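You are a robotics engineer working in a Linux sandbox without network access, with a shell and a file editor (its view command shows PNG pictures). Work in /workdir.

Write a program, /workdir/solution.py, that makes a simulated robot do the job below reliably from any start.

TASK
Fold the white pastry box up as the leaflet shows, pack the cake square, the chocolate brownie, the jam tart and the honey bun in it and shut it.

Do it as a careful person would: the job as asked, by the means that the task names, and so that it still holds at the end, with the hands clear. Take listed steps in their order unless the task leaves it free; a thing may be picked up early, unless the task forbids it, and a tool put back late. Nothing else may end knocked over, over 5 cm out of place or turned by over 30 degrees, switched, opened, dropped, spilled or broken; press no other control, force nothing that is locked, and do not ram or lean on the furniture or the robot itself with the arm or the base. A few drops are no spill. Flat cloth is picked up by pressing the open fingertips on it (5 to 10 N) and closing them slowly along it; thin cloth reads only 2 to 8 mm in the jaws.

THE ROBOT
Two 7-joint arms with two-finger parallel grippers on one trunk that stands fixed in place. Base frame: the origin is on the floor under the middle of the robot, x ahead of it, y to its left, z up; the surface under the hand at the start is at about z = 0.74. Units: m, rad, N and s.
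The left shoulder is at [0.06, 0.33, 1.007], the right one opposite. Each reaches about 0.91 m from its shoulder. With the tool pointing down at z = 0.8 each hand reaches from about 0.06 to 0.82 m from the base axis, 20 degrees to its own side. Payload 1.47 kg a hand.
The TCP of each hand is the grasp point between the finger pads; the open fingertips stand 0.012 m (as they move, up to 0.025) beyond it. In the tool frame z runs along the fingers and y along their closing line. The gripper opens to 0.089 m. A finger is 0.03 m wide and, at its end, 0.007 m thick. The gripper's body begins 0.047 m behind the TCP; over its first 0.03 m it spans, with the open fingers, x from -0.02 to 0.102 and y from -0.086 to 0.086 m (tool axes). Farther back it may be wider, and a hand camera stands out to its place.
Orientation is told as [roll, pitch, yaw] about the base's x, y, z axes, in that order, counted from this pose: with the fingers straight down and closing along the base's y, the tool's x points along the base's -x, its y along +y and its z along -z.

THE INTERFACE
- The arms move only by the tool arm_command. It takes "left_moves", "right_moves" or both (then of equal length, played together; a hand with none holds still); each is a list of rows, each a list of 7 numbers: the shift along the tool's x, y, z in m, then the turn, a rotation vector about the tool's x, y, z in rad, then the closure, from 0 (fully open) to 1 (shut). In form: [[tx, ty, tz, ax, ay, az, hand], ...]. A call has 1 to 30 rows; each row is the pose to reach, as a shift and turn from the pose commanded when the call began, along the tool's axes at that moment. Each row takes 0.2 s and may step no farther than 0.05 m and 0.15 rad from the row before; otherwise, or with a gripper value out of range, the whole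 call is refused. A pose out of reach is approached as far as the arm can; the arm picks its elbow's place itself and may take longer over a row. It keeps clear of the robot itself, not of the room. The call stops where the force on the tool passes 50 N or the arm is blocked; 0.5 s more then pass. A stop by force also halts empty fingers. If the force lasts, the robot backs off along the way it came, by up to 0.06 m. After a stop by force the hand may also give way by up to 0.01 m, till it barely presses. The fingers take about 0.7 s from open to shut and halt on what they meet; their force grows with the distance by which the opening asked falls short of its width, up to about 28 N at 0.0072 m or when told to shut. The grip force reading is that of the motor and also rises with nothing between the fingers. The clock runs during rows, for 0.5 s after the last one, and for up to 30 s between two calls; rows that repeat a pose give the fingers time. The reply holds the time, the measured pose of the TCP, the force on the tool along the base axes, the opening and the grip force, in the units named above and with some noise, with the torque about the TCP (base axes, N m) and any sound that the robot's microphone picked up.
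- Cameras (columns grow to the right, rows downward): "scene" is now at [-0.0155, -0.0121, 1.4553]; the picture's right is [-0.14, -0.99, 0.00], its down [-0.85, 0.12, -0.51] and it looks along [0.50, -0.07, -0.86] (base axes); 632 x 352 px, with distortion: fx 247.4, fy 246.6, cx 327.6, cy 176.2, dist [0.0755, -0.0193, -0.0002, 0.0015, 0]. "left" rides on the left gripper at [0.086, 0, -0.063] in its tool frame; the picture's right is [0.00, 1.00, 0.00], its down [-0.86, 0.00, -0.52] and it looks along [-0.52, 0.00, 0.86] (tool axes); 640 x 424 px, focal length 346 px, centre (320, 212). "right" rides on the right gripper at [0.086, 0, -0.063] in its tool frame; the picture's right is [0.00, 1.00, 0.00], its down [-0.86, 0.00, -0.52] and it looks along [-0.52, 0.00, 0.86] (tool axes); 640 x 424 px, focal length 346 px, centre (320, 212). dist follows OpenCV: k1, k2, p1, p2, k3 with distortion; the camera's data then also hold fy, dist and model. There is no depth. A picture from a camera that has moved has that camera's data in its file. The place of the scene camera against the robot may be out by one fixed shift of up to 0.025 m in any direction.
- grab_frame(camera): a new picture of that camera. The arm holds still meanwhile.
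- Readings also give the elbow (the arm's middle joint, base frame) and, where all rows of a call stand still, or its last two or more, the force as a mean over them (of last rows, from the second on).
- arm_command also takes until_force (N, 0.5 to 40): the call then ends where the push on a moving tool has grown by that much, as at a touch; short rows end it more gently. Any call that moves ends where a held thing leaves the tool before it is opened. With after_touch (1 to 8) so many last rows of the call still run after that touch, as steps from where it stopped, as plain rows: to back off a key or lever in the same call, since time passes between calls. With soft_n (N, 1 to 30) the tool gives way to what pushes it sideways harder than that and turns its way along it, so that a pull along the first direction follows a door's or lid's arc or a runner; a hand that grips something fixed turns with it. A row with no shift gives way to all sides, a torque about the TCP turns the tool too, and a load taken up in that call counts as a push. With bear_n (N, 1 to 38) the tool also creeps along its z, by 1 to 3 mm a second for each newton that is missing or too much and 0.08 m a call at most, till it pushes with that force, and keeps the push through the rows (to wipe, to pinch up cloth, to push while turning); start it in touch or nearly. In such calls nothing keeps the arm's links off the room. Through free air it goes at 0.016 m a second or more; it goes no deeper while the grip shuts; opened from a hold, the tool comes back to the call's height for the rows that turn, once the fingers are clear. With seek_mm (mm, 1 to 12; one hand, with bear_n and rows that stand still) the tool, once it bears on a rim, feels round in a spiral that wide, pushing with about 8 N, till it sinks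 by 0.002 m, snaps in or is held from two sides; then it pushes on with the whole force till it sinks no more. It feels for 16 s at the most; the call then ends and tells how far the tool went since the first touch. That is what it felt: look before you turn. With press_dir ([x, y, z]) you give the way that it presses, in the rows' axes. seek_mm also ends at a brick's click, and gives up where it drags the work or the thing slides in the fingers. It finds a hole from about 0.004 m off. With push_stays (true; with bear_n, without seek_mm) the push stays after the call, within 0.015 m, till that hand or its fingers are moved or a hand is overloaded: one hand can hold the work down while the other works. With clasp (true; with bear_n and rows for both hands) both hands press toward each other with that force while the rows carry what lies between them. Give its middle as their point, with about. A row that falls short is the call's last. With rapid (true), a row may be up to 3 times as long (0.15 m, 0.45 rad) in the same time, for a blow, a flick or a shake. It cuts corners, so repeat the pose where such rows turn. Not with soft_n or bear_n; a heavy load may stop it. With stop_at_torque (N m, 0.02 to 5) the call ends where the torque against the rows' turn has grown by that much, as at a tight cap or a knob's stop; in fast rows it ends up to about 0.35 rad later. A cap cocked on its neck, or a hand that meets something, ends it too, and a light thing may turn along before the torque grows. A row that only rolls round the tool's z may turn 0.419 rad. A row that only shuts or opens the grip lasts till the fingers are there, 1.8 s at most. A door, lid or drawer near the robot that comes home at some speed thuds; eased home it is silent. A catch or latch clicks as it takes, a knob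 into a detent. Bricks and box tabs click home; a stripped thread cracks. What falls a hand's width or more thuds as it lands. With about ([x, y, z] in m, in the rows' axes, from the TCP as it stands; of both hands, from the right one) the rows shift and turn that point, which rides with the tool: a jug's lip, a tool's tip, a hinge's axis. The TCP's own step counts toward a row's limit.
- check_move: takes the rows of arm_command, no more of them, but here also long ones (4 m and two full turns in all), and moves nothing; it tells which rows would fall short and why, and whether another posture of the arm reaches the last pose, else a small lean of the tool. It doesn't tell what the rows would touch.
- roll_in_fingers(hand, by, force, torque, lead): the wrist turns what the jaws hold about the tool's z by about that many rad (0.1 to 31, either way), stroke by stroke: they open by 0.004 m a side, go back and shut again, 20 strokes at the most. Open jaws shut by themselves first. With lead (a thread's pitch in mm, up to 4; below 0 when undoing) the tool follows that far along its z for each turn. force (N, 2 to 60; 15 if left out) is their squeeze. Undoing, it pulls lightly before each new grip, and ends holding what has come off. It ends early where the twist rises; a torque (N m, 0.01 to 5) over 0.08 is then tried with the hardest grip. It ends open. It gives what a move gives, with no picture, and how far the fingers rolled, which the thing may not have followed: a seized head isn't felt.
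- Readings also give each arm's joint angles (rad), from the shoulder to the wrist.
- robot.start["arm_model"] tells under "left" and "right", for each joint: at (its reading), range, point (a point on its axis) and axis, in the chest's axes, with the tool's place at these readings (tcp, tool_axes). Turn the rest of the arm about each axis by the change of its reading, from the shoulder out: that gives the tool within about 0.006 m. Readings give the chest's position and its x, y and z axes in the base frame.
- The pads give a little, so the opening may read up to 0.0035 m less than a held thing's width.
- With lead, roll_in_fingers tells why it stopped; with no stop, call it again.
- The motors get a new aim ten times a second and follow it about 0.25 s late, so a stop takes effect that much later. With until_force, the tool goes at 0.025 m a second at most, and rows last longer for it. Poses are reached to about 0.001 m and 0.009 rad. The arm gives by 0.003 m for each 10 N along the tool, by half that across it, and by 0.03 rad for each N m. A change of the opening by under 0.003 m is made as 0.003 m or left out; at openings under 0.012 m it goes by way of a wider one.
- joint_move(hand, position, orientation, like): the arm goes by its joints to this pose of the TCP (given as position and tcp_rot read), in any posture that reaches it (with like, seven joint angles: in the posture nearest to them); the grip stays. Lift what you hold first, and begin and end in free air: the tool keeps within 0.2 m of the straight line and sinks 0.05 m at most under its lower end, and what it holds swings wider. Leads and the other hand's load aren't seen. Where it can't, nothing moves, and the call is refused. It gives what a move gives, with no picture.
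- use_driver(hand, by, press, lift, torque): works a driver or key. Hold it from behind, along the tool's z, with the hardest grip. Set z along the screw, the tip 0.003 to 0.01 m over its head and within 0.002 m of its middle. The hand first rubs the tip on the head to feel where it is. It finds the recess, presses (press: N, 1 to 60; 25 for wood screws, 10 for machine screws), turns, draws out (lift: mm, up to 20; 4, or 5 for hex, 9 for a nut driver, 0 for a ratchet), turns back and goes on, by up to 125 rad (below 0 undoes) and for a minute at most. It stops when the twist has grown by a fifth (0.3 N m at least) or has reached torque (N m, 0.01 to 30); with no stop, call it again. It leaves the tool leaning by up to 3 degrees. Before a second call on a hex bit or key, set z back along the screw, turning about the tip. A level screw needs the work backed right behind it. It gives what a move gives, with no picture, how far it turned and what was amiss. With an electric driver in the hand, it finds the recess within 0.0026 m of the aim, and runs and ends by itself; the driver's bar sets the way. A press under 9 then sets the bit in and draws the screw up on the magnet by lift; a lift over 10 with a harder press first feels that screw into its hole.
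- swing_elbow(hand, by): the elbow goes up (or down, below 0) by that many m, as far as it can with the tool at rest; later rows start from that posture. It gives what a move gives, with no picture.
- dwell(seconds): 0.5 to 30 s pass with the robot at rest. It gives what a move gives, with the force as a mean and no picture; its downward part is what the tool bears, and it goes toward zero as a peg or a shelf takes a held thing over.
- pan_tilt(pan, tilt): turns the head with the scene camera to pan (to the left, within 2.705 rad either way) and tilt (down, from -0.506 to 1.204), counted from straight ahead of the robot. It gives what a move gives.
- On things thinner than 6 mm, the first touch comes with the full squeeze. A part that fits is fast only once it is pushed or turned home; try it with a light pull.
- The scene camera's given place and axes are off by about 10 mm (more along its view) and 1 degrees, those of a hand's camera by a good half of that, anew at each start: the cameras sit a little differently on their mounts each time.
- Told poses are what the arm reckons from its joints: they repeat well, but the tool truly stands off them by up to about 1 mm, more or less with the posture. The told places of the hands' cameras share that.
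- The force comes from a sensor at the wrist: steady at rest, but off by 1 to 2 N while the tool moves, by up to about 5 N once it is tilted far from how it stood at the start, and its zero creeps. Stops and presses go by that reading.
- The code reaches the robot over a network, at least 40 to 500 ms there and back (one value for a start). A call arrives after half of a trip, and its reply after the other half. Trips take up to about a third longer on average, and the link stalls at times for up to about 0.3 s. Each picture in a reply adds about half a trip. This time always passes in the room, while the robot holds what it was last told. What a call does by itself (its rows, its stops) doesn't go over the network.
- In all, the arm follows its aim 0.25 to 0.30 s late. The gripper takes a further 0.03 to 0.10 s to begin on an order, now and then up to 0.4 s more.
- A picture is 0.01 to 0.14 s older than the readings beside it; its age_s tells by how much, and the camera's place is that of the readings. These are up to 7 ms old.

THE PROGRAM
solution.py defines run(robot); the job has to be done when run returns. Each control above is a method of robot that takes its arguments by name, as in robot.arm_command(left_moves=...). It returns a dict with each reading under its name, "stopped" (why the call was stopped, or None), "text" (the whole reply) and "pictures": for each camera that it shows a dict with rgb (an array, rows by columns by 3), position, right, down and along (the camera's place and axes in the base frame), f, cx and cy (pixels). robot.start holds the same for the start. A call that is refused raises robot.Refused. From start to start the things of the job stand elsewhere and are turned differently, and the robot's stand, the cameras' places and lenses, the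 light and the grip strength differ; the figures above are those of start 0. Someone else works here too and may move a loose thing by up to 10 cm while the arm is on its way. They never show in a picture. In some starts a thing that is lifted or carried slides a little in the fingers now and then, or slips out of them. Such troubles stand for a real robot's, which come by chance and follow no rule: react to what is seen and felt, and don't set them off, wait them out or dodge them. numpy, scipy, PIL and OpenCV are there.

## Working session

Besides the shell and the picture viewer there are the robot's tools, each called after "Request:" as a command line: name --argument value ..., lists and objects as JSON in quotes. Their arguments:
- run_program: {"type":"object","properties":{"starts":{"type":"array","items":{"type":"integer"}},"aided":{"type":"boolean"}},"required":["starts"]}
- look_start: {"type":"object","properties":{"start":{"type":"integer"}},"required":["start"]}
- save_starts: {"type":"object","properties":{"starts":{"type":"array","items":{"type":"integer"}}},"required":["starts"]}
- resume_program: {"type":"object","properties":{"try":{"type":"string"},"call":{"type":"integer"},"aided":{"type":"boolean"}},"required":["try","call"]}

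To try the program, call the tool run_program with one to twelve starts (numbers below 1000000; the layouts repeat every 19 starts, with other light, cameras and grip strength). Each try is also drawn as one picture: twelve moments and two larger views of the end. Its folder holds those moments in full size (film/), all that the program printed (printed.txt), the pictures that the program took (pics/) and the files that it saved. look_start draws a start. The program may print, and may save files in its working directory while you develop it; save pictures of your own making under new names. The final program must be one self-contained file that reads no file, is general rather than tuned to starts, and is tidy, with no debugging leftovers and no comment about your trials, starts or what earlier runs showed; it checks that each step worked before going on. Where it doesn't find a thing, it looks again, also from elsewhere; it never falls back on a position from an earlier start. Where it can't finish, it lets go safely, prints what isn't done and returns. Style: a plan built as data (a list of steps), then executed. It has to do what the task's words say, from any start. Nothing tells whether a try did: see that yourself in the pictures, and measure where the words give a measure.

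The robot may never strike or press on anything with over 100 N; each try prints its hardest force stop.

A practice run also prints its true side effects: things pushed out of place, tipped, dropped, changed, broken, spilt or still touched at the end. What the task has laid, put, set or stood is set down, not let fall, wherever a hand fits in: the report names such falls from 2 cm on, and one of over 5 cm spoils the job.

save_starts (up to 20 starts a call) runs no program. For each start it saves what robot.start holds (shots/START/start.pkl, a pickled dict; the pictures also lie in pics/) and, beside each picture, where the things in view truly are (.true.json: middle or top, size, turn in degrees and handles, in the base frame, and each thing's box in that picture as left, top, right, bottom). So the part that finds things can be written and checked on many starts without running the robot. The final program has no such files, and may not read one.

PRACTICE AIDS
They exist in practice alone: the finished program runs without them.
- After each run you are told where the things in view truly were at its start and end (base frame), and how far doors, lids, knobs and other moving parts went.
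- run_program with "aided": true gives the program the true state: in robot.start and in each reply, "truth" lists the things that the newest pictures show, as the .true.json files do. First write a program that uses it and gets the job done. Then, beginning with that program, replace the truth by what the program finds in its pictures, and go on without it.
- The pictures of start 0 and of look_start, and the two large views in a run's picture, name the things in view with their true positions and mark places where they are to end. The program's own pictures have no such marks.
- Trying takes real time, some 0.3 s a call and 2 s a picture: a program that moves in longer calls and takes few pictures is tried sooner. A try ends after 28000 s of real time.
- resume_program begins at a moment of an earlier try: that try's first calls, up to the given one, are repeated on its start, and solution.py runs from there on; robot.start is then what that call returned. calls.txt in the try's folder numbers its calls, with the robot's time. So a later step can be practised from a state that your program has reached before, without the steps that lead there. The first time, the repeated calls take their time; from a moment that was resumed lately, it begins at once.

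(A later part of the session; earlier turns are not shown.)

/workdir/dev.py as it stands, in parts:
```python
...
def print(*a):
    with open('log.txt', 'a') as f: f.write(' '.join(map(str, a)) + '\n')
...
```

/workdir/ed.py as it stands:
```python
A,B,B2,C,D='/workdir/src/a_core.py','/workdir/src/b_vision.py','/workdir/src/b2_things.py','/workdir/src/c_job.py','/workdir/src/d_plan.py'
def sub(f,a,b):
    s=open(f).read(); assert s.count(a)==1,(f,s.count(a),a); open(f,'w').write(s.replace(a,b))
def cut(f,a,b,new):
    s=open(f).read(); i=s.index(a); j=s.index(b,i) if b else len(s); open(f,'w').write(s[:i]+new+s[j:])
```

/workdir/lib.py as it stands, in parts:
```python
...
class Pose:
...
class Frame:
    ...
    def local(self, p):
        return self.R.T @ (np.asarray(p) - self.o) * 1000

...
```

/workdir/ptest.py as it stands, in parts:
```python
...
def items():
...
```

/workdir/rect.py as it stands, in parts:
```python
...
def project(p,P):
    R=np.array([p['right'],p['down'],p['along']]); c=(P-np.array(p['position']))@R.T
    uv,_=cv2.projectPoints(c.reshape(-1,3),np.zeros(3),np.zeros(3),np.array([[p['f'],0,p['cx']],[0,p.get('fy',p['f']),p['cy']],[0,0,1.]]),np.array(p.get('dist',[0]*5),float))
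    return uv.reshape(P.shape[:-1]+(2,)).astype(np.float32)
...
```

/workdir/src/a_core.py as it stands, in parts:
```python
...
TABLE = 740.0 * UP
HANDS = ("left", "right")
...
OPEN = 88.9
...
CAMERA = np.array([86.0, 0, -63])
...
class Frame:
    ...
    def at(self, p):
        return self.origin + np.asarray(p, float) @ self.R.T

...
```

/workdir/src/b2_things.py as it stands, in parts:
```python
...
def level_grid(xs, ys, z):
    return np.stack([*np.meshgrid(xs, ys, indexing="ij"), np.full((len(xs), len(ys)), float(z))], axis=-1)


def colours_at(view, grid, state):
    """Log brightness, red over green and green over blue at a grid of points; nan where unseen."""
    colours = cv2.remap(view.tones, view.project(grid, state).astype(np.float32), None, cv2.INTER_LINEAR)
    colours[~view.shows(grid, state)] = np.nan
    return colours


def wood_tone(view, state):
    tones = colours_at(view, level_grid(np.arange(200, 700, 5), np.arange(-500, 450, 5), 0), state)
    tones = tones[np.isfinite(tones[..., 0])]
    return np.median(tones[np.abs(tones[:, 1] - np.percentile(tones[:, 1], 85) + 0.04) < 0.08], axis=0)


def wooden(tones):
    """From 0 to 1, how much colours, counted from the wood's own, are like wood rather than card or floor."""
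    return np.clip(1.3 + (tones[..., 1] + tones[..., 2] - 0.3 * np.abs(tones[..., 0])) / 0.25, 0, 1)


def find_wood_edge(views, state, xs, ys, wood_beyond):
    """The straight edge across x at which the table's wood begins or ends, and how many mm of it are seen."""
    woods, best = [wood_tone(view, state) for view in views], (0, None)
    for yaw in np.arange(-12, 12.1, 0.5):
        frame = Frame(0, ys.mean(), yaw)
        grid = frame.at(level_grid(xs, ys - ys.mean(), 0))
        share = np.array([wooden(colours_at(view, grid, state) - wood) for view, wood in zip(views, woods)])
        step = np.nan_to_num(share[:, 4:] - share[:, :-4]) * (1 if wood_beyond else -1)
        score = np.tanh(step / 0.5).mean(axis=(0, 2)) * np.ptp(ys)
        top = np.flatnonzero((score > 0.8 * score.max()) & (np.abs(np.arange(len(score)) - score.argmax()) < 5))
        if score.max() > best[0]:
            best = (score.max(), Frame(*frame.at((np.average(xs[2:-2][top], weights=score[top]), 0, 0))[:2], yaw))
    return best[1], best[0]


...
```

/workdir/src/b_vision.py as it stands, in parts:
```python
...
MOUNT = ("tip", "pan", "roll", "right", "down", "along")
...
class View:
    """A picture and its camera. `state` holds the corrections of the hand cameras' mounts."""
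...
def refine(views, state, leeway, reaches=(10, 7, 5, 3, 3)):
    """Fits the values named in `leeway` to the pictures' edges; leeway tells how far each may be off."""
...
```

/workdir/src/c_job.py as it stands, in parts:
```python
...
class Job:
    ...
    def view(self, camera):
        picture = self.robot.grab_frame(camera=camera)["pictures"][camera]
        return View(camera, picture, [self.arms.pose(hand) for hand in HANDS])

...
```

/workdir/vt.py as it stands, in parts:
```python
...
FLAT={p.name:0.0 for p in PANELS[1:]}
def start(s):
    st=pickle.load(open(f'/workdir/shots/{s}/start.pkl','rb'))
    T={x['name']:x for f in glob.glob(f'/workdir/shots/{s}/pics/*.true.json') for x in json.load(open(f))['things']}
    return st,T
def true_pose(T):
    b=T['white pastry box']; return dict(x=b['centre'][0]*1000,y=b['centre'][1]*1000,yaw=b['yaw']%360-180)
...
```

```bash
cd /workdir && cat > eset.py <<'E'
# builds v/eset/<run>.pkl : survey views + fitted state + true edge
from vt import *
import re
from multiprocessing import Pool
EDGE={}
for s in range(19):
    try:
        st,T=start(s)
    except Exception as e: continue
    if 't-shirt leaflet' in T: EDGE[s]=T['t-shirt leaflet']['centre'][0]*1000-484
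    elif 'folded yellow t-shirt' in T: EDGE[s]=T['folded yellow t-shirt']['centre'][0]*1000-155
    EDGE[s,'box']=true_pose(T)
CAMAX=np.array([[0,1,0],[-0.855,0,-0.5185],[-0.5185,0,0.855]])
def hand_of(p):
    R=np.array([p['right'],p['down'],p['along']]).T@CAMAX
    return Pose(1000*np.array(p['position'])-TABLE-R@CAMERA,R,OPEN)
def one(d):
    name=d.split('/')[-1]; lay=int(name.split('start')[1])%19
    if os.path.exists(f'v/eset/{name}.pkl'): return
    pics=[]
    if os.path.isdir(d+'/pics'):
        for f in sorted(glob.glob(d+'/pics/*.png')):
            b=os.path.basename(f)
            if b.startswith('000') or 'scene' in b: continue
            pics.append((b[4:-4],dict(json.load(open(f[:-4]+'.json')),rgb=cv2.imread(f)[...,::-1].copy())))
            if len(pics)==6: break
    elif os.path.exists(d+'/views.pkl'):
        with open(d+'/views.pkl','rb') as h:
            while len(pics)<6:
                try: o=pickle.load(h)
                except Exception: break
                if o['tag']!='0': break
                if o['cam']!='scene': pics.append((o['cam'],dict(o['pic'],rgb=cv2.imdecode(o['pic']['rgb'],1))))
    if len(pics)<6: return
    H=[[hand_of(pics[i//2*2+k][1]) for k in (0,1)] for i in range(6)]
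    views=[View(c,p,h) for (c,p),h in zip(pics,H)]
    leeway={(hand,part):0.7 if i<3 else 6 for hand in HANDS for i,part in enumerate(MOUNT)}
    state=refine(views,dict(FLAT,**EDGE[lay,'box']),{"x":10,"y":10,"yaw":3,**leeway},(18,14,10,7,5,3,3,2))
    pickle.dump(dict(pics=[(c,dict(p,rgb=cv2.imencode('.png',p['rgb'])[1])) for c,p in pics],H=[[(q.p,q.R,q.gap) for q in h] for h in H],state=state,edge=EDGE.get(lay),lay=lay),open(f'v/eset/{name}.pkl','wb'))
def load(f):
    o=pickle.load(open(f,'rb'))
    return [View(c,dict(p,rgb=cv2.imdecode(p['rgb'],1)),[Pose(*q) for q in h]) for (c,p),h in zip(o['pics'],o['H'])],o['state'],o['edge'],o['lay']
if __name__=='__main__':
    os.makedirs('v/eset',exist_ok=True)
    with Pool(os.cpu_count()) as P: P.map(one,sorted(glob.glob('runs/05[89]*')+glob.glob('runs/0[6-9]*')))
    print(len(os.listdir('v/eset')),{k:round(v) for k,v in EDGE.items() if isinstance(k,int)})
E
cat > etest.py <<'E'
from eset import *
def t(f):
    views,state,edge,lay=load(f); t0=time.time()
    e,seen=find_wood_edge(views,state,np.arange(170,state['x']-60),state['y']+np.arange(-420,340,8),True)
    return f'{f[7:-4]} L{lay} true {edge and round(edge)} got {e.x:.1f} yaw {e.yaw} seen {seen:.0f} t {time.time()-t0:.1f}'
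if __name__=='__main__':
    with Pool(os.cpu_count()) as P: print('\n'.join(P.map(t,sorted(glob.glob('v/eset/*')))))
E
export OMP_NUM_THREADS=1; nproc; timeout 280 python3 eset.py && timeout 280 python3 etest.py
```

```text
1
42 {0: 255, 2: 255, 3: 255, 5: 205, 6: 205, 7: 305, 8: 255, 9: 255, 10: 205, 11: 255, 12: 255, 14: 255, 18: 305}
058_start16 L16 true None got 207.0 yaw 0.0 seen 389 t 1.5
058_start17 L17 true None got 208.0 yaw 0.0 seen 279 t 1.3
058_start6 L6 true 205 got 206.0 yaw 0.0 seen 64 t 0.8
058_start7 L7 true 305 got 307.0 yaw 0.0 seen 322 t 3.7
059_start0 L0 true 255 got 256.0 yaw 0.0 seen 128 t 2.0
059_start12 L12 true 255 got 256.0 yaw 0.5 seen 266 t 2.8
059_start6 L6 true 205 got 206.0 yaw 0.0 seen 61 t 0.9
059_start7 L7 true 305 got 307.0 yaw 0.0 seen 327 t 2.7
066_start1 L1 true None got 257.9 yaw 0.0 seen 234 t 2.2
066_start2 L2 true 255 got 257.5 yaw 0.0 seen 247 t 3.1
066_start3 L3 true 255 got 257.0 yaw 0.0 seen 299 t 1.7
066_start4 L4 true None got 207.0 yaw 0.0 seen 323 t 1.5
066_start5 L5 true 205 got 206.0 yaw 0.5 seen 365 t 1.5
066_start6 L6 true 205 got 206.0 yaw 0.0 seen 61 t 0.8
072_start10 L10 true 205 got 205.9 yaw -0.5 seen 203 t 1.2
072_start11 L11 true 255 got 257.0 yaw 0.0 seen 256 t 1.5
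072_start13 L13 true None got 207.0 yaw 0.5 seen 251 t 1.7
072_start14 L14 true 255 got 256.0 yaw 0.0 seen 203 t 2.3
072_start15 L15 true None got 306.0 yaw 0.5 seen 343 t 2.5
072_start18 L18 true 305 got 306.9 yaw 0.5 seen 358 t 2.7
072_start8 L8 true 255 got 256.0 yaw 0.0 seen 91 t 1.7
072_start9 L9 true 255 got 256.0 yaw 0.0 seen 150 t 2.5
074_start20 L1 true None got 256.5 yaw 0.0 seen 316 t 2.0
074_start23 L4 true None got 207.0 yaw 0.0 seen 255 t 1.8
074_start24 L5 true 205 got 206.0 yaw 0.0 seen 351 t 1.8
074_start25 L6 true 205 got 206.0 yaw 0.5 seen 50 t 1.1
074_start30 L11 true 255 got 257.5 yaw 0.5 seen 197 t 1.8
074_start33 L14 true 255 got 255.5 yaw 0.5 seen 178 t 1.6
074_start34 L15 true None got 307.5 yaw 0.0 seen 304 t 2.7
074_start36 L17 true None got 206.0 yaw 0.0 seen 363 t 1.4
082_start112 L17 true None got 206.5 yaw -0.5 seen 344 t 1.4
082_start113 L18 true 305 got 306.5 yaw 0.0 seen 351 t 2.5
082_start114 L0 true 255 got 256.0 yaw 0.0 seen 168 t 1.5
082_start115 L1 true None got 257.0 yaw 0.0 seen 264 t 2.1
082_start116 L2 true 255 got 256.0 yaw 0.0 seen 232 t 2.0
082_start117 L3 true 255 got 256.0 yaw 0.0 seen 286 t 1.8
082_start118 L4 true None got 206.0 yaw 0.0 seen 320 t 1.5
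082_start119 L5 true 205 got 207.0 yaw 0.0 seen 374 t 1.8
082_start120 L6 true 205 got 205.1 yaw -0.5 seen 57 t 0.8
082_start121 L7 true 305 got 306.0 yaw -0.5 seen 320 t 3.3
082_start122 L8 true 255 got 194.5 yaw 0.0 seen 72 t 1.5
082_start123 L9 true 255 got 256.0 yaw 0.0 seen 191 t 2.0
```

```bash
cd /workdir && cat > t24.py <<'E'
from eset import *
TRUE={1:255,4:205,13:205,15:305,16:205,17:205}
np.set_printoptions(precision=2)
for f in sorted(glob.glob('v/eset/0[678]*')):
    views,state,edge,lay=load(f); edge=edge or TRUE[lay]; ys=state['y']+np.arange(-420,340,8); s=f[7:-4]
    for v in views[4:]:
        w=wood_tone(v,state)
        g=level_grid(np.arange(150,edge-5,3),ys,0); B=Frame(state['x'],state['y'],state['yaw']); l=B.local(g); off=(np.abs(l[...,0])>136)|(l[...,1]>195)|(l[...,1]<-345)
        t=(colours_at(v,g,state)-w)[off]; t=t[np.isfinite(t[:,0])&(t[:,0]>-0.1)]
        g=level_grid(np.arange(edge+5,edge+150,3),ys[ys>-580],0); l=B.local(g); off=(np.abs(l[...,0])>136)|(l[...,1]>195)|(l[...,1]<-345)
        u=(colours_at(v,g,state)-w)[off]; u=u[np.isfinite(u[:,0])]
        s+=f' | wood {w} floor {np.median(t,axis=0) if len(t) else None} w:{np.median(wooden(t)) if len(t) else 0:.2f} tab10%:{np.percentile(wooden(u),10):.2f}'
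    print(s)
E
OMP_NUM_THREADS=1 timeout 280 python3 t24.py
```

```text
066_start1 | wood [4.41 0.29 0.17] floor [ 0.44 -0.16 -0.12] w:0.00 tab10%:0.93 | wood [4.32 0.19 0.13] floor [ 0.58 -0.16 -0.11] w:0.00 tab10%:0.84
066_start2 | wood [4.63 0.24 0.2 ] floor [ 0.57 -0.12 -0.06] w:0.00 tab10%:1.00 | wood [4.66 0.24 0.21] floor [ 0.47 -0.06 -0.01] w:0.46 tab10%:1.00
066_start3 | wood [4.65 0.23 0.18] floor [ 0.16 -0.14 -0.08] w:0.25 tab10%:1.00 | wood [4.27 0.27 0.22] floor [ 0.44 -0.17 -0.12] w:0.00 tab10%:0.94
066_start4 | wood [4.67 0.26 0.19] floor [ 0.18 -0.15 -0.09] w:0.19 tab10%:1.00 | wood [4.51 0.25 0.19] floor [ 0.37 -0.15 -0.09] w:0.00 tab10%:1.00
066_start5 | wood [4.28 0.27 0.21] floor [ 0.53 -0.13 -0.09] w:0.00 tab10%:1.00 | wood [4.36 0.29 0.2 ] floor [ 0.2  -0.18 -0.15] w:0.00 tab10%:1.00
066_start6 | wood [4.62 0.19 0.13] floor [ 0.49 -0.13 -0.05] w:0.00 tab10%:1.00 | wood [4.18 0.2  0.13] floor None w:0.00 tab10%:1.00
072_start10 | wood [4.25 0.29 0.3 ] floor [ 0.03 -0.22 -0.19] w:0.00 tab10%:1.00 | wood [4.27 0.18 0.17] floor [ 0.08 -0.2  -0.18] w:0.00 tab10%:1.00
072_start11 | wood [4.45 0.27 0.17] floor [ 0.47 -0.15 -0.08] w:0.00 tab10%:1.00 | wood [4.28 0.3  0.22] floor [ 0.7  -0.2  -0.15] w:0.00 tab10%:0.86
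072_start13 | wood [4.24 0.34 0.26] floor [ 0.51 -0.16 -0.12] w:0.00 tab10%:0.99 | wood [4.34 0.29 0.24] floor [ 0.46 -0.13 -0.09] w:0.00 tab10%:0.88
072_start14 | wood [4.42 0.28 0.22] floor [ 0.48 -0.18 -0.13] w:0.00 tab10%:1.00 | wood [4.08 0.23 0.15] floor [ 0.3  -0.23 -0.19] w:0.00 tab10%:1.00
072_start15 | wood [4.6  0.27 0.23] floor [ 0.33 -0.14 -0.08] w:0.01 tab10%:0.87 | wood [4.43 0.25 0.22] floor [ 0.61 -0.15 -0.09] w:0.00 tab10%:1.00
072_start18 | wood [4.26 0.25 0.25] floor [ 0.46 -0.14 -0.09] w:0.00 tab10%:1.00 | wood [4.17 0.29 0.26] floor [ 0.64 -0.14 -0.07] w:0.00 tab10%:0.99Traceback (most recent call last):
  File "/workdir/t24.py", line 12, in <module>
    s+=f' | wood {w} floor {np.median(t,axis=0) if len(t) else None} w:{np.median(wooden(t)) if len(t) else 0:.2f} tab10%:{np.percentile(wooden(u),10):.2f}'
                                                                                                                           ~~~~~~~~~~~~~^^^^^^^^^^^^^^
    return _quantile_unchecked(
        a, q, axis, out, overwrite_input, method, keepdims, weights)
    return _ureduce(a,
                    func=_quantile_ureduce_func,
    ...<5 lines>...
                    overwrite_input=overwrite_input,
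                    method=method)
    r = func(a, **kwargs)
    result = _quantile(arr,
                       quantiles=q,
    ...<2 lines>...
                       out=out,
                       weights=wgt)
    slices_having_nans = np.isnan(arr[-1, ...])
                                  ~~~^^^^^^^^^
IndexError: index -1 is out of bounds for axis 0 with size 0
```

```bash
cd /workdir && sed -i 's/0\[678\]\*/082*/; s/ tab10%:{np.percentile(wooden(u),10):.2f}//' t24.py && OMP_NUM_THREADS=1 timeout 280 python3 t24.py; cat > t25.py <<'E'
from eset import *
rows=[]
for n in sys.argv[1:]:
    views,state,edge,lay=load(glob.glob(f'v/eset/{n}*')[0]); ims=[]
    g=level_grid(np.arange(170,state['x']+60),state['y']+np.arange(-420,340,4),0)
    for v in views:
        t=colours_at(v,g,state); w=wooden(t-wood_tone(v,state))
        rgb=cv2.remap(v.rgb,v.project(g,state).astype(np.float32),None,1)[...,::-1].copy(); rgb[np.isnan(w)]=(90,0,0)
        m=np.repeat((np.nan_to_num(w)*255).astype(np.uint8)[...,None],3,2); m[np.isnan(w)]=(90,0,0)
        ims.append(np.vstack([rgb[::-1],m[::-1]]))
    rows.append(np.hstack(ims))
cv2.imwrite('v/a.png',np.vstack(rows))
E
OMP_NUM_THREADS=1 python3 t25.py 082_start122 074_start25
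```

```text
082_start112 | wood [4.49 0.21 0.17] floor [ 0.52 -0.16 -0.12] w:0.00 | wood [4.19 0.28 0.19] floor [ 0.27 -0.26 -0.24] w:0.00
082_start113 | wood [4.32 0.22 0.21] floor [ 0.53 -0.15 -0.1 ] w:0.00 | wood [4.09 0.22 0.18] floor [ 0.68 -0.14 -0.08] w:0.00
082_start114 | wood [4.3  0.29 0.23] floor [ 0.54 -0.17 -0.14] w:0.00 | wood [4.17 0.26 0.17] floor [ 0.61 -0.17 -0.13] w:0.00
082_start115 | wood [4.45 0.23 0.16] floor [ 0.3  -0.15 -0.1 ] w:0.00 | wood [4.23 0.17 0.09] floor [ 0.54 -0.13 -0.08] w:0.00
082_start116 | wood [4.28 0.29 0.25] floor [ 0.48 -0.16 -0.1 ] w:0.00 | wood [4.57 0.19 0.17] floor [ 0.4  -0.1  -0.03] w:0.26
082_start117 | wood [4.4  0.26 0.18] floor [ 0.51 -0.14 -0.1 ] w:0.00 | wood [4.24 0.23 0.16] floor [ 0.38 -0.16 -0.14] w:0.00
082_start118 | wood [4.63 0.27 0.22] floor [ 0.41 -0.15 -0.1 ] w:0.00 | wood [4.33 0.29 0.22] floor [ 0.03 -0.25 -0.22] w:0.00
082_start119 | wood [4.53 0.26 0.2 ] floor [ 0.47 -0.14 -0.07] w:0.00 | wood [4.41 0.23 0.16] floor [ 0.09 -0.19 -0.14] w:0.00
082_start120 | wood [4.45 0.26 0.17] floor [-0.06 -0.23 -0.17] w:0.00 | wood [4.2  0.35 0.25] floor [-0.05 -0.25 -0.21] w:0.00
082_start121 | wood [4.42 0.26 0.2 ] floor [ 0.48 -0.14 -0.09] w:0.00 | wood [4.53 0.2  0.11] floor [ 0.49 -0.11 -0.05] w:0.07
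082_start122 | wood [4.42 0.24 0.18] floor [ 0.37 -0.12 -0.03] w:0.25 | wood [4.32 0.25 0.19] floor [ 0.46 -0.1  -0.02] w:0.27
082_start123 | wood [4.37 0.26 0.22] floor [ 0.49 -0.16 -0.1 ] w:0.00 | wood [4.36 0.27 0.24] floor [ 0.28 -0.24 -0.2 ] w:0.00
```

View /workdir/v/a.png

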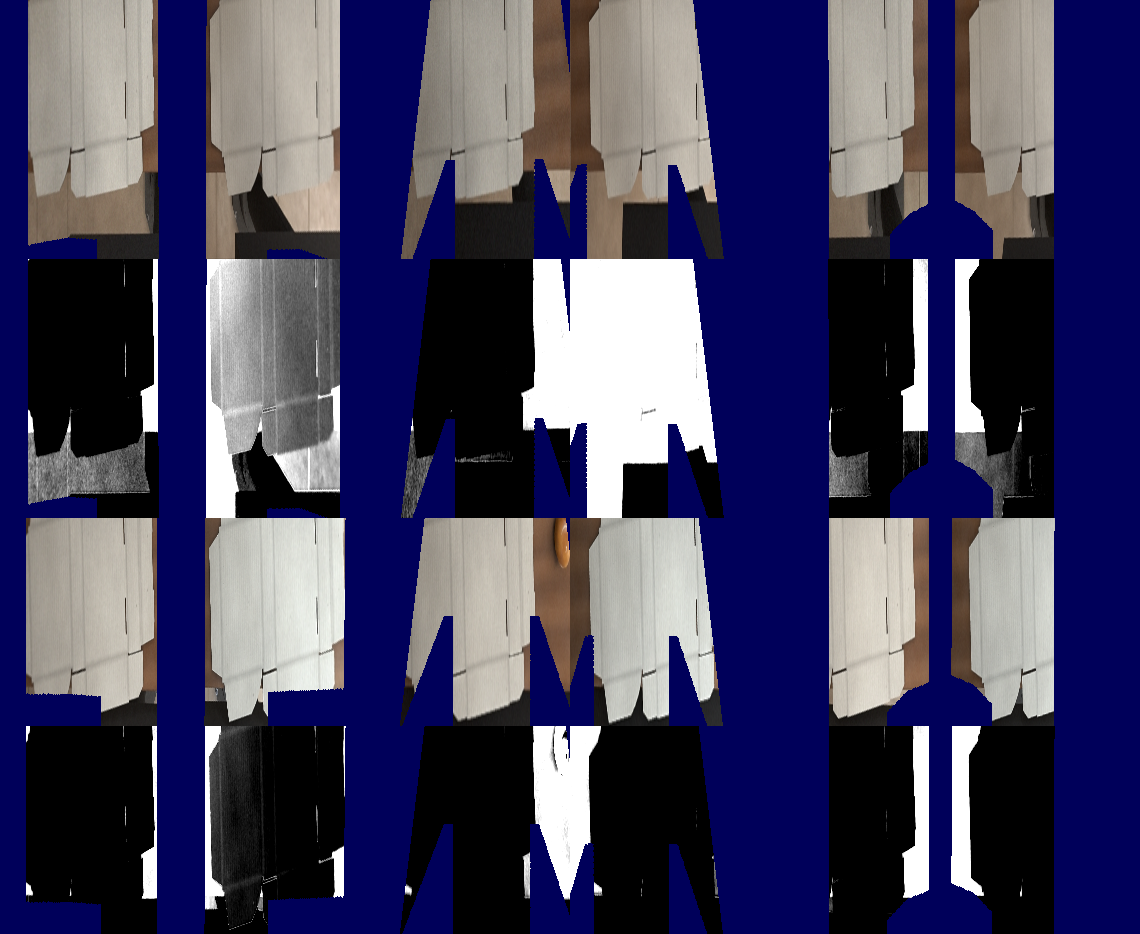

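```bash
cd /workdir && cp src/b2_things.py old/b2_v2.py && sed -n '/^PANELS/,/^]/p' src/b_vision.py | cut -c1-200; sed -n '1,60p' src/b_vision.py | grep -n "def \|^[A-Z]" ; cat > e_.py <<'E'
from ed import *
sub(B2,'''def wooden(tones):''','''def wood_by_blank(views, state):
    """The colour beside the far half of the flat blank, which is sure to be table."""
    grid = level_grid(np.arange(-20, 160, 3), np.arange(-370, 230, 3), 0)
    x, y = grid[..., 0], grid[..., 1]
    beside = grid[(x > 137) | (y > 200) | (y < -345) | (x > 88) & ((y > 142) | (y < -305))]
    points = Frame(state["x"], state["y"], state["yaw"]).at(beside[None])
    return np.nanmedian([colours_at(view, points, state) for view in views], axis=(0, 1, 2))


def wooden(tones):''')
sub(B2,'''    woods, best = [wood_tone(view, state) for view in views], (0, None)
''','''    wood, best = {hand: wood_by_blank([view for view in views if view.name == hand], state) for hand in HANDS}, (0, None)
''')
sub(B2,'''wooden(colours_at(view, grid, state) - wood) for view, wood in zip(views, woods)])''','''wooden(colours_at(view, grid, state) - wood[view.name]) ** 2 for view in views])''')
E
python3 e_.py; cat > etest.py <<'E'
from eset import *
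TRUE={1:255,4:205,13:205,15:305,16:205,17:205}
OLD=dict(globals()); exec(open('old/b2_v2.py').read(),OLD)
def t(f):
    views,state,edge,lay=load(f); edge=edge or TRUE[lay]; s=f'{f[7:-4]} L{lay}'; ys=state['y']+np.arange(-420,340,8)
    for F in (OLD['find_wood_edge'],find_wood_edge):
        e,seen=F(views,state,np.arange(170,state['x']-60),ys,True)
        false=max(F(views,state,xs,ys,True)[1] for xs in (np.arange(170,edge-10),np.arange(edge+12,max(edge+20,state['x']-60))))
        l,ls=F(views[4:],state,state['x']+np.arange(110,330),state['y']+np.arange(-200,100,8),False)
        s+=f' | err {e.x-edge:+.1f} {e.yaw:+.1f} seen {seen:.0f}/{false:.0f} leaf {l.x:.0f} {l.yaw:+.1f} {ls:.0f}'
    print(s,flush=True)
for f in sorted(glob.glob('v/eset/'+(sys.argv[1] if sys.argv[1:] else '')+'*')): t(f)
E
OMP_NUM_THREADS=1 timeout 570 python3 etest.py
```

```text
PANELS = blank_panels()
NUMBER = {panel.name: i for i, panel in enumerate(PANELS)}


def panel_sides(panel):
    """Yields the two ends and the outward normal of each side of a panel."""
    corners = np.array([(*corner, CARD / 2) for corner in panel.outline])
    for a, b in zip(corners, np.roll(corners, -1, axis=0)):
        normal = unit(np.cross(b - a, UP))
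        yield a, b, normal * np.sign(normal @ (a - corners.mean(axis=0)))


def rim_samples(spacing=5.0):
    """Points along all panels' rims: their panel, place, outward normal, and whether the rim is cut."""
    samples = []
    for i, panel in enumerate(PANELS):
        hinges = [other for other in PANELS[1:] if panel.name in (other.name, other.parent)]
        for a, b, normal in panel_sides(panel):
            cut = not any(abs(h.axis @ normal) < 0.01 and abs((a[:2] - h.pivot) @ normal[:2]) < 0.5 for h in hinges)
            count = int(np.linalg.norm(b - a) / spacing)
            samples += [(i, a + (b - a) * (k + 0.5) / count, normal, cut) for k in range(count)]
    return [np.array(column) for column in zip(*samples)]


RIM_PANEL, RIM_POINT, RIM_OUT, RIM_CUT = rim_samples()
PANEL_BOUNDS = [np.array([(*normal, normal @ a) for a, _, normal in panel_sides(panel)]) for panel in PANELS]


def place_panels(state):
    """The rotations and shifts that take the flat panels to their places in the room."""
    R, t = np.empty((len(PANELS), 3, 3)), np.empty((len(PANELS), 3))
    R[0], t[0] = turn(UP, state["yaw"]), (state["x"], state["y"], 0)
    for i, panel in enumerate(PANELS[1:], 1):
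        k, fold, pivot = NUMBER[panel.parent], turn(panel.axis, state[panel.name]), np.array([*panel.pivot, CARD / 2])
        R[i], t[i] = R[k] @ fold, t[k] + R[k] @ (pivot - fold @ pivot)
    return R, t


# ---------------------------------------------------------------------------------- pictures

MOUNT = ("tip", "pan", "roll", "right", "down", "along")


def hand_parts(pose):
    """Convex point sets that cover a hand: its two fingers, its body and its wrist."""
    half, tip = pose.gap / 2, tip_reach(pose.gap)
    finger = [(half, tip), (half + 7, tip), (half + 26, tip - 43), (0.8 * half + 52, -60), (10, -60), (half, tip - 45)]
    parts = [[(x, s * y, z) for x in (-17, 17) for y, z in finger] for s in (-1, 1)]
    parts.append([(x, y, z) for x in (-40, 110) for y in (-55, 55) for z in (-50, -150)])
    parts.append([(x, y, z) for x in (-55, 55) for y in (-55, 55) for z in (-150, -300)])
    return [pose.p + np.array(part) @ pose.R.T for part in parts]


class View:
    """A picture and its camera. `state` holds the corrections of the hand cameras' mounts."""

    def __init__(self, name, picture, hands):
        self.name, self.rgb, self.hands = name, picture["rgb"], hands
        self.told_place = 1000 * np.array(picture["position"]) - TABLE
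        self.told_axes = np.array([picture["right"], picture["down"], picture["along"]], float)
        self.focal = np.array([picture["f"], picture.get("fy", picture["f"])])
        self.centre = np.array([picture["cx"], picture["cy"]]) - 0.5
        self.dist = np.array(picture.get("dist", np.zeros(5)), float)
        self.size = np.array(self.rgb.shape[1::-1])
        self.pale = np.log(self.rgb[:, :, 2].astype(np.float32) + 20)
        red, green, blue = np.moveaxis(np.log(self.rgb.astype(np.float32) + 10), 2, 0)
        self.tones = np.dstack([(red + green + blue) / 3, red - green, green - blue])
        self.slopes, self.free = {}, None

    def camera(self, state):
        fix = np.array([state.get((self.name, part), 0.0) for part in MOUNT])
        return self.told_place + fix[3:] @ self.told_axes, turn(fix[:3], 1) @ self.told_axes

    def project(self, points, state):
        place, R = self.camera(state)
        c = (points - place) @ R.T
        p = c[..., :2] / np.maximum(c[..., 2:], 1)
        if self.dist.any():
            r2 = np.minimum((p * p).sum(axis=-1, keepdims=True), 2.5)
            p = p * (1 + r2 * (self.dist[0] + r2 * self.dist[1]))
        return p * self.focal + self.centre

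    def rays(self, pixels, state):
        p = (pixels - self.centre) / self.focal
        if self.dist.any():
            p = cv2.undistortPoints(p.reshape(-1, 1, 2), np.eye(3), self.dist).reshape(p.shape)
        return unit(np.concatenate([p, np.ones_like(p[..., :1])], axis=-1) @ self.camera(state)[1])

    def on_level(self, pixels, z, state):
        place, rays = self.camera(state)[0], self.rays(np.asarray(pixels, float), state)
        return place + rays * ((z - place[2]) / rays[..., 2:])

    def shows(self, points, state):
        """Which points lie in the picture and are not hidden by a hand."""
        if self.free is None:
            place, R = self.camera(state)
            hidden = np.pad(np.zeros(self.size[::-1] - 2, np.uint8), 1, constant_values=1)
            for part in (part for pose in self.hands for part in hand_parts(pose)):
                if ((part - place) @ R[2]).min() > 20:
                    cv2.fillConvexPoly(hidden, cv2.convexHull(self.project(part, state).astype(np.int32)), 1)
            self.free = cv2.dilate(hidden, np.ones((9, 9))) == 0
        pixels = np.clip(self.project(points, state), 0, self.size - 1).astype(int)
        return self.free[pixels[..., 1], pixels[..., 0]]

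    def fall(self, pixels, normals, blur):
        """How steeply the picture darkens along the normals, scaled to the height of the step."""
        if blur not in self.slopes:
            smooth = cv2.GaussianBlur(self.pale, (0, 0), blur)
            self.slopes[blur] = np.dstack(np.gradient(smooth)[::-1]) * -2.5 * np.hypot(blur, 1.0)
        grid = pixels.reshape(-1, pixels.shape[-2], 2).astype(np.float32)
        slope = np.concatenate([cv2.remap(self.slopes[blur], grid[i:i + 30000], None, cv2.INTER_LINEAR)
                                for i in range(0, len(grid), 30000)])
        return (slope.reshape(pixels.shape) * normals).sum(axis=-1)


# ------------------------------------------------------------------- fitting the box's model

Rims = namedtuple("Rims", "index flat pixel normal")


def panels_hit(view, pixels, state, R, t):
    """The panel that each pixel shows, or -1."""
    place, rays = view.camera(state)[0], view.rays(pixels, state)
    nearest, hit = np.full(len(pixels), np.inf), np.full(len(pixels), -1)
    for i, bounds in enumerate(PANEL_BOUNDS):
        eye, way = (place - t[i]) @ R[i], rays @ R[i]
        depth = ((CARD if eye[2] > CARD / 2 else 0) - eye[2]) / (way[:, 2] + 1e-12)
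        inside = ((eye + depth[:, None] * way) @ bounds[:, :3].T <= bounds[:, 3]).all(axis=1)
        first = inside & (depth > 0) & (depth < nearest)
        nearest[first], hit[first] = depth[first], i
    return hit


def in_room(index, flat, R, t):
    return np.einsum("nij,nj->ni", R[RIM_PANEL[index]], flat) + t[RIM_PANEL[index]]


def visible_rims(view, state, index=None):
    """The rim points at which the picture should step from a white face to something darker."""
    index = np.arange(len(RIM_PANEL)) if index is None else index
    R, t = place_panels(state)
    flat, out, panel = RIM_POINT[index], RIM_OUT[index], RIM_PANEL[index]
    facing = np.sign(((view.camera(state)[0] - in_room(index, flat, R, t)) * R[panel, :, 2]).sum(axis=1))
    half = facing[:, None] * CARD / 2 * UP
    front, along, beyond, back = (view.project(in_room(index, flat + shift, R, t), state)
                                  for shift in (half, half + np.cross(UP, out), half + out, -half))
    normal = unit((along - front)[:, ::-1] * (1, -1) + 1e-9)
    normal *= np.sign(((beyond - front) * normal).sum(axis=1))[:, None]
    band = ((back - front) * normal).sum(axis=1) * RIM_CUT[index]
    inside, near, far = panels_hit(view, np.concatenate([front + k * normal for k in (-1.5, 2.5, 5)]),
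                                   state, R, t).reshape(3, -1)
    clear = view.shows(in_room(index, flat + half, R, t), state)
    keep = clear & (inside == panel) & ((band > 1.2) | (near < 0) & (far < 0))
    return Rims(index[keep], (flat + half)[keep], front[keep], normal[keep])


def evidence(view, pixels, normals, blur):
    """Above 0 where an edge of the card lies at a pixel, below 0 where none does."""
    return np.clip(view.fall(pixels, normals, blur) / 0.45, -0.3, 1) - 0.35


def search_place(view, state, spread, yaw_spread, pitch):
    """The state with the best place on a grid round the given one."""
    rims = visible_rims(view, state)
    keep = np.linspace(0, len(rims.index) - 1, min(len(rims.index), 160)).astype(int)
    centre = np.array([state["x"], state["y"], 0])
    points = in_room(rims.index[keep], rims.flat[keep], *place_panels(state)) - centre
    shifts = np.array([(x, y, 0) for x in np.arange(-spread[0], spread[0] + 1, pitch)
                       for y in np.arange(-spread[1], spread[1] + 1, pitch)])
    ways = np.cross(view.rays(rims.pixel[keep], state), view.rays(rims.pixel[keep] + rims.normal[keep, ::-1] * (1, -1), state))
    blur = round(max(1.0, 0.6 * pitch * view.focal[0] / np.linalg.norm(view.camera(state)[0] - centre)), 1)
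    best = (-np.inf, state)
    for yaw in np.arange(-yaw_spread, yaw_spread + 0.1, pitch / 3):
        R = turn(UP, yaw)
        placed = points @ R.T + centre
        normals = unit(view.project(placed + unit(ways) @ R.T, state) - view.project(placed, state))
        normals *= np.sign((normals * rims.normal[keep]).sum(axis=1))[:, None]
        scores = evidence(view, view.project(placed + shifts[:, None], state), normals, blur).sum(axis=1)
        x, y, _ = centre + shifts[scores.argmax()]
        best = max(best, (scores.max(), {**state, "x": x, "y": y, "yaw": state["yaw"] + yaw}), key=lambda b: b[0])
    return best[1]


def search_folds(views, state, choices):
    """The state with the one of these choices of angles that fits best; in doubt it stays as it is."""
    moved = set(choices[0])
    for panel in PANELS:
        if panel.parent in moved:
            moved.add(panel.name)
    index = np.flatnonzero(np.isin(RIM_PANEL, [NUMBER[m] for m in moved]))

    def score(choice):
        rims = [visible_rims(view, {**state, **choice}, index) for view in views]
        seen = sum(evidence(v, r.pixel, r.normal, 2.0).sum() for v, r in zip(views, rims) if len(r.index))
        return seen - min(sum(abs(angle - state[name]) for name, angle in choice.items()), 20) / 5

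    return {**state, **max(choices, key=score)}


def find_edges(view, rims, reach):
    """For each rim point the distance, along its normal, to the likeliest edge; nan where there is none."""
    if not len(rims.index):
        return np.zeros(0)
    offsets = np.arange(-reach - 1, reach + 1.1, 0.5)
    fall = view.fall(rims.pixel[:, None] + offsets[:, None] * rims.normal[:, None], rims.normal[:, None], 0.7)
    before, mid, after = fall[:, :-2], fall[:, 1:-1], fall[:, 2:]
    merit = np.where((mid >= before) & (mid > after) & (mid > 0.14),
                     np.minimum(mid, 0.6) * np.exp(-0.5 * (offsets[1:-1] / reach) ** 2), 0)
    at = np.arange(len(merit)), merit.argmax(axis=1)
    fine = 0.25 * (after[at] - before[at]) / np.maximum(2 * mid[at] - before[at] - after[at], 1e-6)
    return np.where(merit[at] > 0, offsets[1:-1][at[1]] + fine, np.nan)


def refine(views, state, leeway, reaches=(10, 7, 5, 3, 3)):
    """Fits the values named in `leeway` to the pictures' edges; leeway tells how far each may be off."""
    names, scale = list(leeway), np.array(list(leeway.values()), float)
    first = np.array([state.get(name, 0.0) for name in names])
    change = np.zeros(len(names))

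    def changed(by):
        return {**state, **dict(zip(names, first + by * scale))}

    for reach in reaches:
        matches = []
        for view in views:
            rims = visible_rims(view, changed(change))
            offset = find_edges(view, rims, reach)
            matches.append((view, Rims(*(column[np.isfinite(offset)] for column in rims)), offset[np.isfinite(offset)]))

        def misses(by):
            now = changed(by)
            R, t = place_panels(now)
            return np.concatenate([((view.project(in_room(r.index, r.flat, R, t), now) - r.pixel) * r.normal).sum(axis=1) - offset
                                   for view, r, offset in matches])

        miss = misses(change)
        slope = np.column_stack([(misses(change + 0.01 * e) - miss) / 0.01 for e in np.eye(len(names))])
        step = np.zeros(len(names))
        for softness in np.geomspace(reach, max(0.6, reach / 5), 5):
            weight = 0.3 / (1 + ((miss + slope @ step) / softness) ** 2) ** 2
            step = -np.linalg.solve(slope.T @ (weight[:, None] * slope) + np.eye(len(names)),
                                    slope.T @ (weight * miss) + change)
        change = change + step
    return changed(change)


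def support(views, state):
    """How many rim points the pictures confirm, and how many they should show."""
    offsets = np.concatenate([find_edges(view, visible_rims(view, state), 3) for view in views])
    return int((np.abs(offsets) < 1.5).sum()), len(offsets)

4:CARD = 3.0
5:Panel = namedtuple("Panel", "name parent pivot axis outline")
8:def blank_panels():
10:    def both(half):
13:    def band(name, parent, half):
25:        def mirrored(points):
40:PANELS = blank_panels()
41:NUMBER = {panel.name: i for i, panel in enumerate(PANELS)}
44:def panel_sides(panel):
52:def rim_samples(spacing=5.0):
058_start16 L16 | err +2.0 +0.0 seen 389/59 leaf 539 +4.0 156 | err +1.5 +0.5 seen 326/55 leaf 539 +3.5 177
058_start17 L17 | err +3.0 +0.0 seen 279/49 leaf 550 +4.0 161 | err +3.0 +0.5 seen 225/50 leaf 550 +4.0 148
058_start6 L6 | err +1.0 +0.0 seen 64/41 leaf 514 -7.5 156 | err +1.0 +0.0 seen 64/41 leaf 510 -7.5 91
058_start7 L7 | err +2.0 +0.0 seen 322/48 leaf 654 -5.5 148 | err +2.1 +0.0 seen 249/58 leaf 654 -5.5 154
059_start0 L0 | err +1.0 +0.0 seen 128/46 leaf 593 +2.5 182 | err +1.0 +0.0 seen 126/35 leaf 592 +2.5 116
059_start12 L12 | err +1.0 +0.5 seen 266/50 leaf 618 -2.0 121 | err +1.0 +0.5 seen 237/47 leaf 619 -2.0 104
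059_start6 L6 | err +1.0 +0.0 seen 61/40 leaf 515 -7.0 157 | err +1.1 +0.0 seen 63/39 leaf 512 -6.5 88
059_start7 L7 | err +2.0 +0.0 seen 327/46 leaf 654 -5.5 149 | err +2.1 +0.0 seen 243/57 leaf 653 -6.0 161
066_start1 L1 | err +2.9 +0.0 seen 234/38 leaf 603 +3.0 139 | err +4.0 +0.0 seen 171/39 leaf 602 +3.0 121
066_start2 L2 | err +2.5 +0.0 seen 247/85 leaf 597 -4.5 163 | err +3.1 +0.0 seen 175/49 leaf 595 -4.0 118
066_start3 L3 | err +2.0 +0.0 seen 299/44 leaf 598 -3.5 190 | err +2.0 +0.0 seen 240/38 leaf 597 -3.5 146
066_start4 L4 | err +2.0 +0.0 seen 323/48 leaf 564 +0.0 169 | err +2.0 +0.0 seen 263/44 leaf 564 -0.5 136
066_start5 L5 | err +1.0 +0.5 seen 365/52 leaf 561 -3.5 166 | err +1.0 +0.5 seen 307/50 leaf 557 -4.0 117
066_start6 L6 | err +1.0 +0.0 seen 61/39 leaf 515 -7.0 151 | err +1.1 +0.0 seen 62/39 leaf 511 -7.0 100
072_start10 L10 | err +0.9 -0.5 seen 203/53 leaf 563 -2.0 182 | err +1.5 +0.0 seen 165/41 leaf 563 -2.0 94
072_start11 L11 | err +2.0 +0.0 seen 256/62 leaf 600 +2.0 156 | err +2.0 +0.0 seen 277/49 leaf 599 +2.0 143
072_start13 L13 | err +2.0 +0.5 seen 251/39 leaf 571 -1.5 91 | err +2.0 +0.5 seen 232/37 leaf 575 -3.0 181
072_start14 L14 | err +1.0 +0.0 seen 203/59 leaf 600 +4.0 179 | err +2.0 +0.0 seen 135/38 leaf 599 +3.0 135
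072_start15 L15 | err +1.0 +0.5 seen 343/72 leaf 666 +0.0 124 | err +1.0 +0.5 seen 261/46 leaf 664 -0.5 104
072_start18 L18 | err +1.9 +0.5 seen 358/75 leaf 643 -4.0 195 | err +1.5 +0.5 seen 307/53 leaf 644 -4.0 205
072_start8 L8 | err +1.0 +0.0 seen 91/50 leaf 620 +0.0 151 | err +2.0 +0.0 seen 100/33 leaf 618 +1.0 92
072_start9 L9 | err +1.0 +0.0 seen 150/54 leaf 602 -2.0 129 | err +1.0 +0.0 seen 141/50 leaf 605 -3.0 88
074_start20 L1 | err +1.5 +0.0 seen 316/59 leaf 603 +3.5 130 | err +1.5 +0.0 seen 252/59 leaf 603 +3.5 109
074_start23 L4 | err +2.0 +0.0 seen 255/40 leaf 565 +0.0 124 | err +2.0 +0.0 seen 187/43 leaf 564 -0.5 98
074_start24 L5 | err +1.0 +0.0 seen 351/61 leaf 562 -4.0 149 | err +1.0 +0.0 seen 304/53 leaf 557 -4.0 119
074_start25 L6 | err +1.0 +0.5 seen 50/39 leaf 512 -7.0 169 | err +1.5 +0.5 seen 52/27 leaf 510 -7.0 122
074_start30 L11 | err +2.5 +0.5 seen 197/58 leaf 602 +2.5 164 | err +2.5 +0.5 seen 182/35 leaf 598 +2.5 111
074_start33 L14 | err +0.5 +0.5 seen 178/50 leaf 602 +4.0 145 | err +0.5 +0.5 seen 150/31 leaf 600 +2.5 119
074_start34 L15 | err +2.5 +0.0 seen 304/48 leaf 667 -0.5 160 | err +3.9 +0.0 seen 246/41 leaf 666 -0.5 117
074_start36 L17 | err +1.0 +0.0 seen 363/56 leaf 548 +3.5 117 | err +1.0 +0.0 seen 295/61 leaf 549 +3.5 133
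082_start112 L17 | err +1.5 -0.5 seen 344/56 leaf 549 +4.0 159 | err +1.1 +0.0 seen 274/62 leaf 549 +4.0 156
082_start113 L18 | err +1.5 +0.0 seen 351/66 leaf 643 -4.0 179 | err +1.5 +0.0 seen 233/48 leaf 641 -5.0 172
082_start114 L0 | err +1.0 +0.0 seen 168/43 leaf 596 +2.0 191 | err +1.5 +0.0 seen 164/36 leaf 596 +2.0 129
082_start115 L1 | err +2.0 +0.0 seen 264/35 leaf 602 +3.0 112 | err +1.5 +0.5 seen 191/33 leaf 602 +1.5 72
082_start116 L2 | err +1.0 +0.0 seen 232/50 leaf 597 -4.5 169 | err +1.5 +0.5 seen 174/35 leaf 596 -5.0 111
082_start117 L3 | err +1.0 +0.0 seen 286/45 leaf 600 -3.0 175 | err +1.5 +0.5 seen 199/27 leaf 597 -3.0 105
082_start118 L4 | err +1.0 +0.0 seen 320/55 leaf 564 +0.0 108 | err +1.0 +0.5 seen 249/49 leaf 563 -0.5 97
082_start119 L5 | err +2.0 +0.0 seen 374/50 leaf 559 -3.5 152 | err +2.0 +0.0 seen 335/54 leaf 557 -4.0 125
082_start120 L6 | err +0.1 -0.5 seen 57/37 leaf 512 -7.5 166 | err +1.0 -0.5 seen 50/32 leaf 510 -7.5 98
082_start121 L7 | err +1.0 -0.5 seen 320/61 leaf 652 -6.0 156 | err +1.5 +0.0 seen 287/59 leaf 651 -6.0 144
082_start122 L8 | err -60.5 +0.0 seen 72/72 leaf 623 -0.5 141 | err +1.5 +0.0 seen 96/34 leaf 616 +2.0 84
082_start123 L9 | err +1.0 +0.0 seen 191/38 leaf 604 -3.0 163 | err +1.0 +0.5 seen 164/32 leaf 605 -3.0 125
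```

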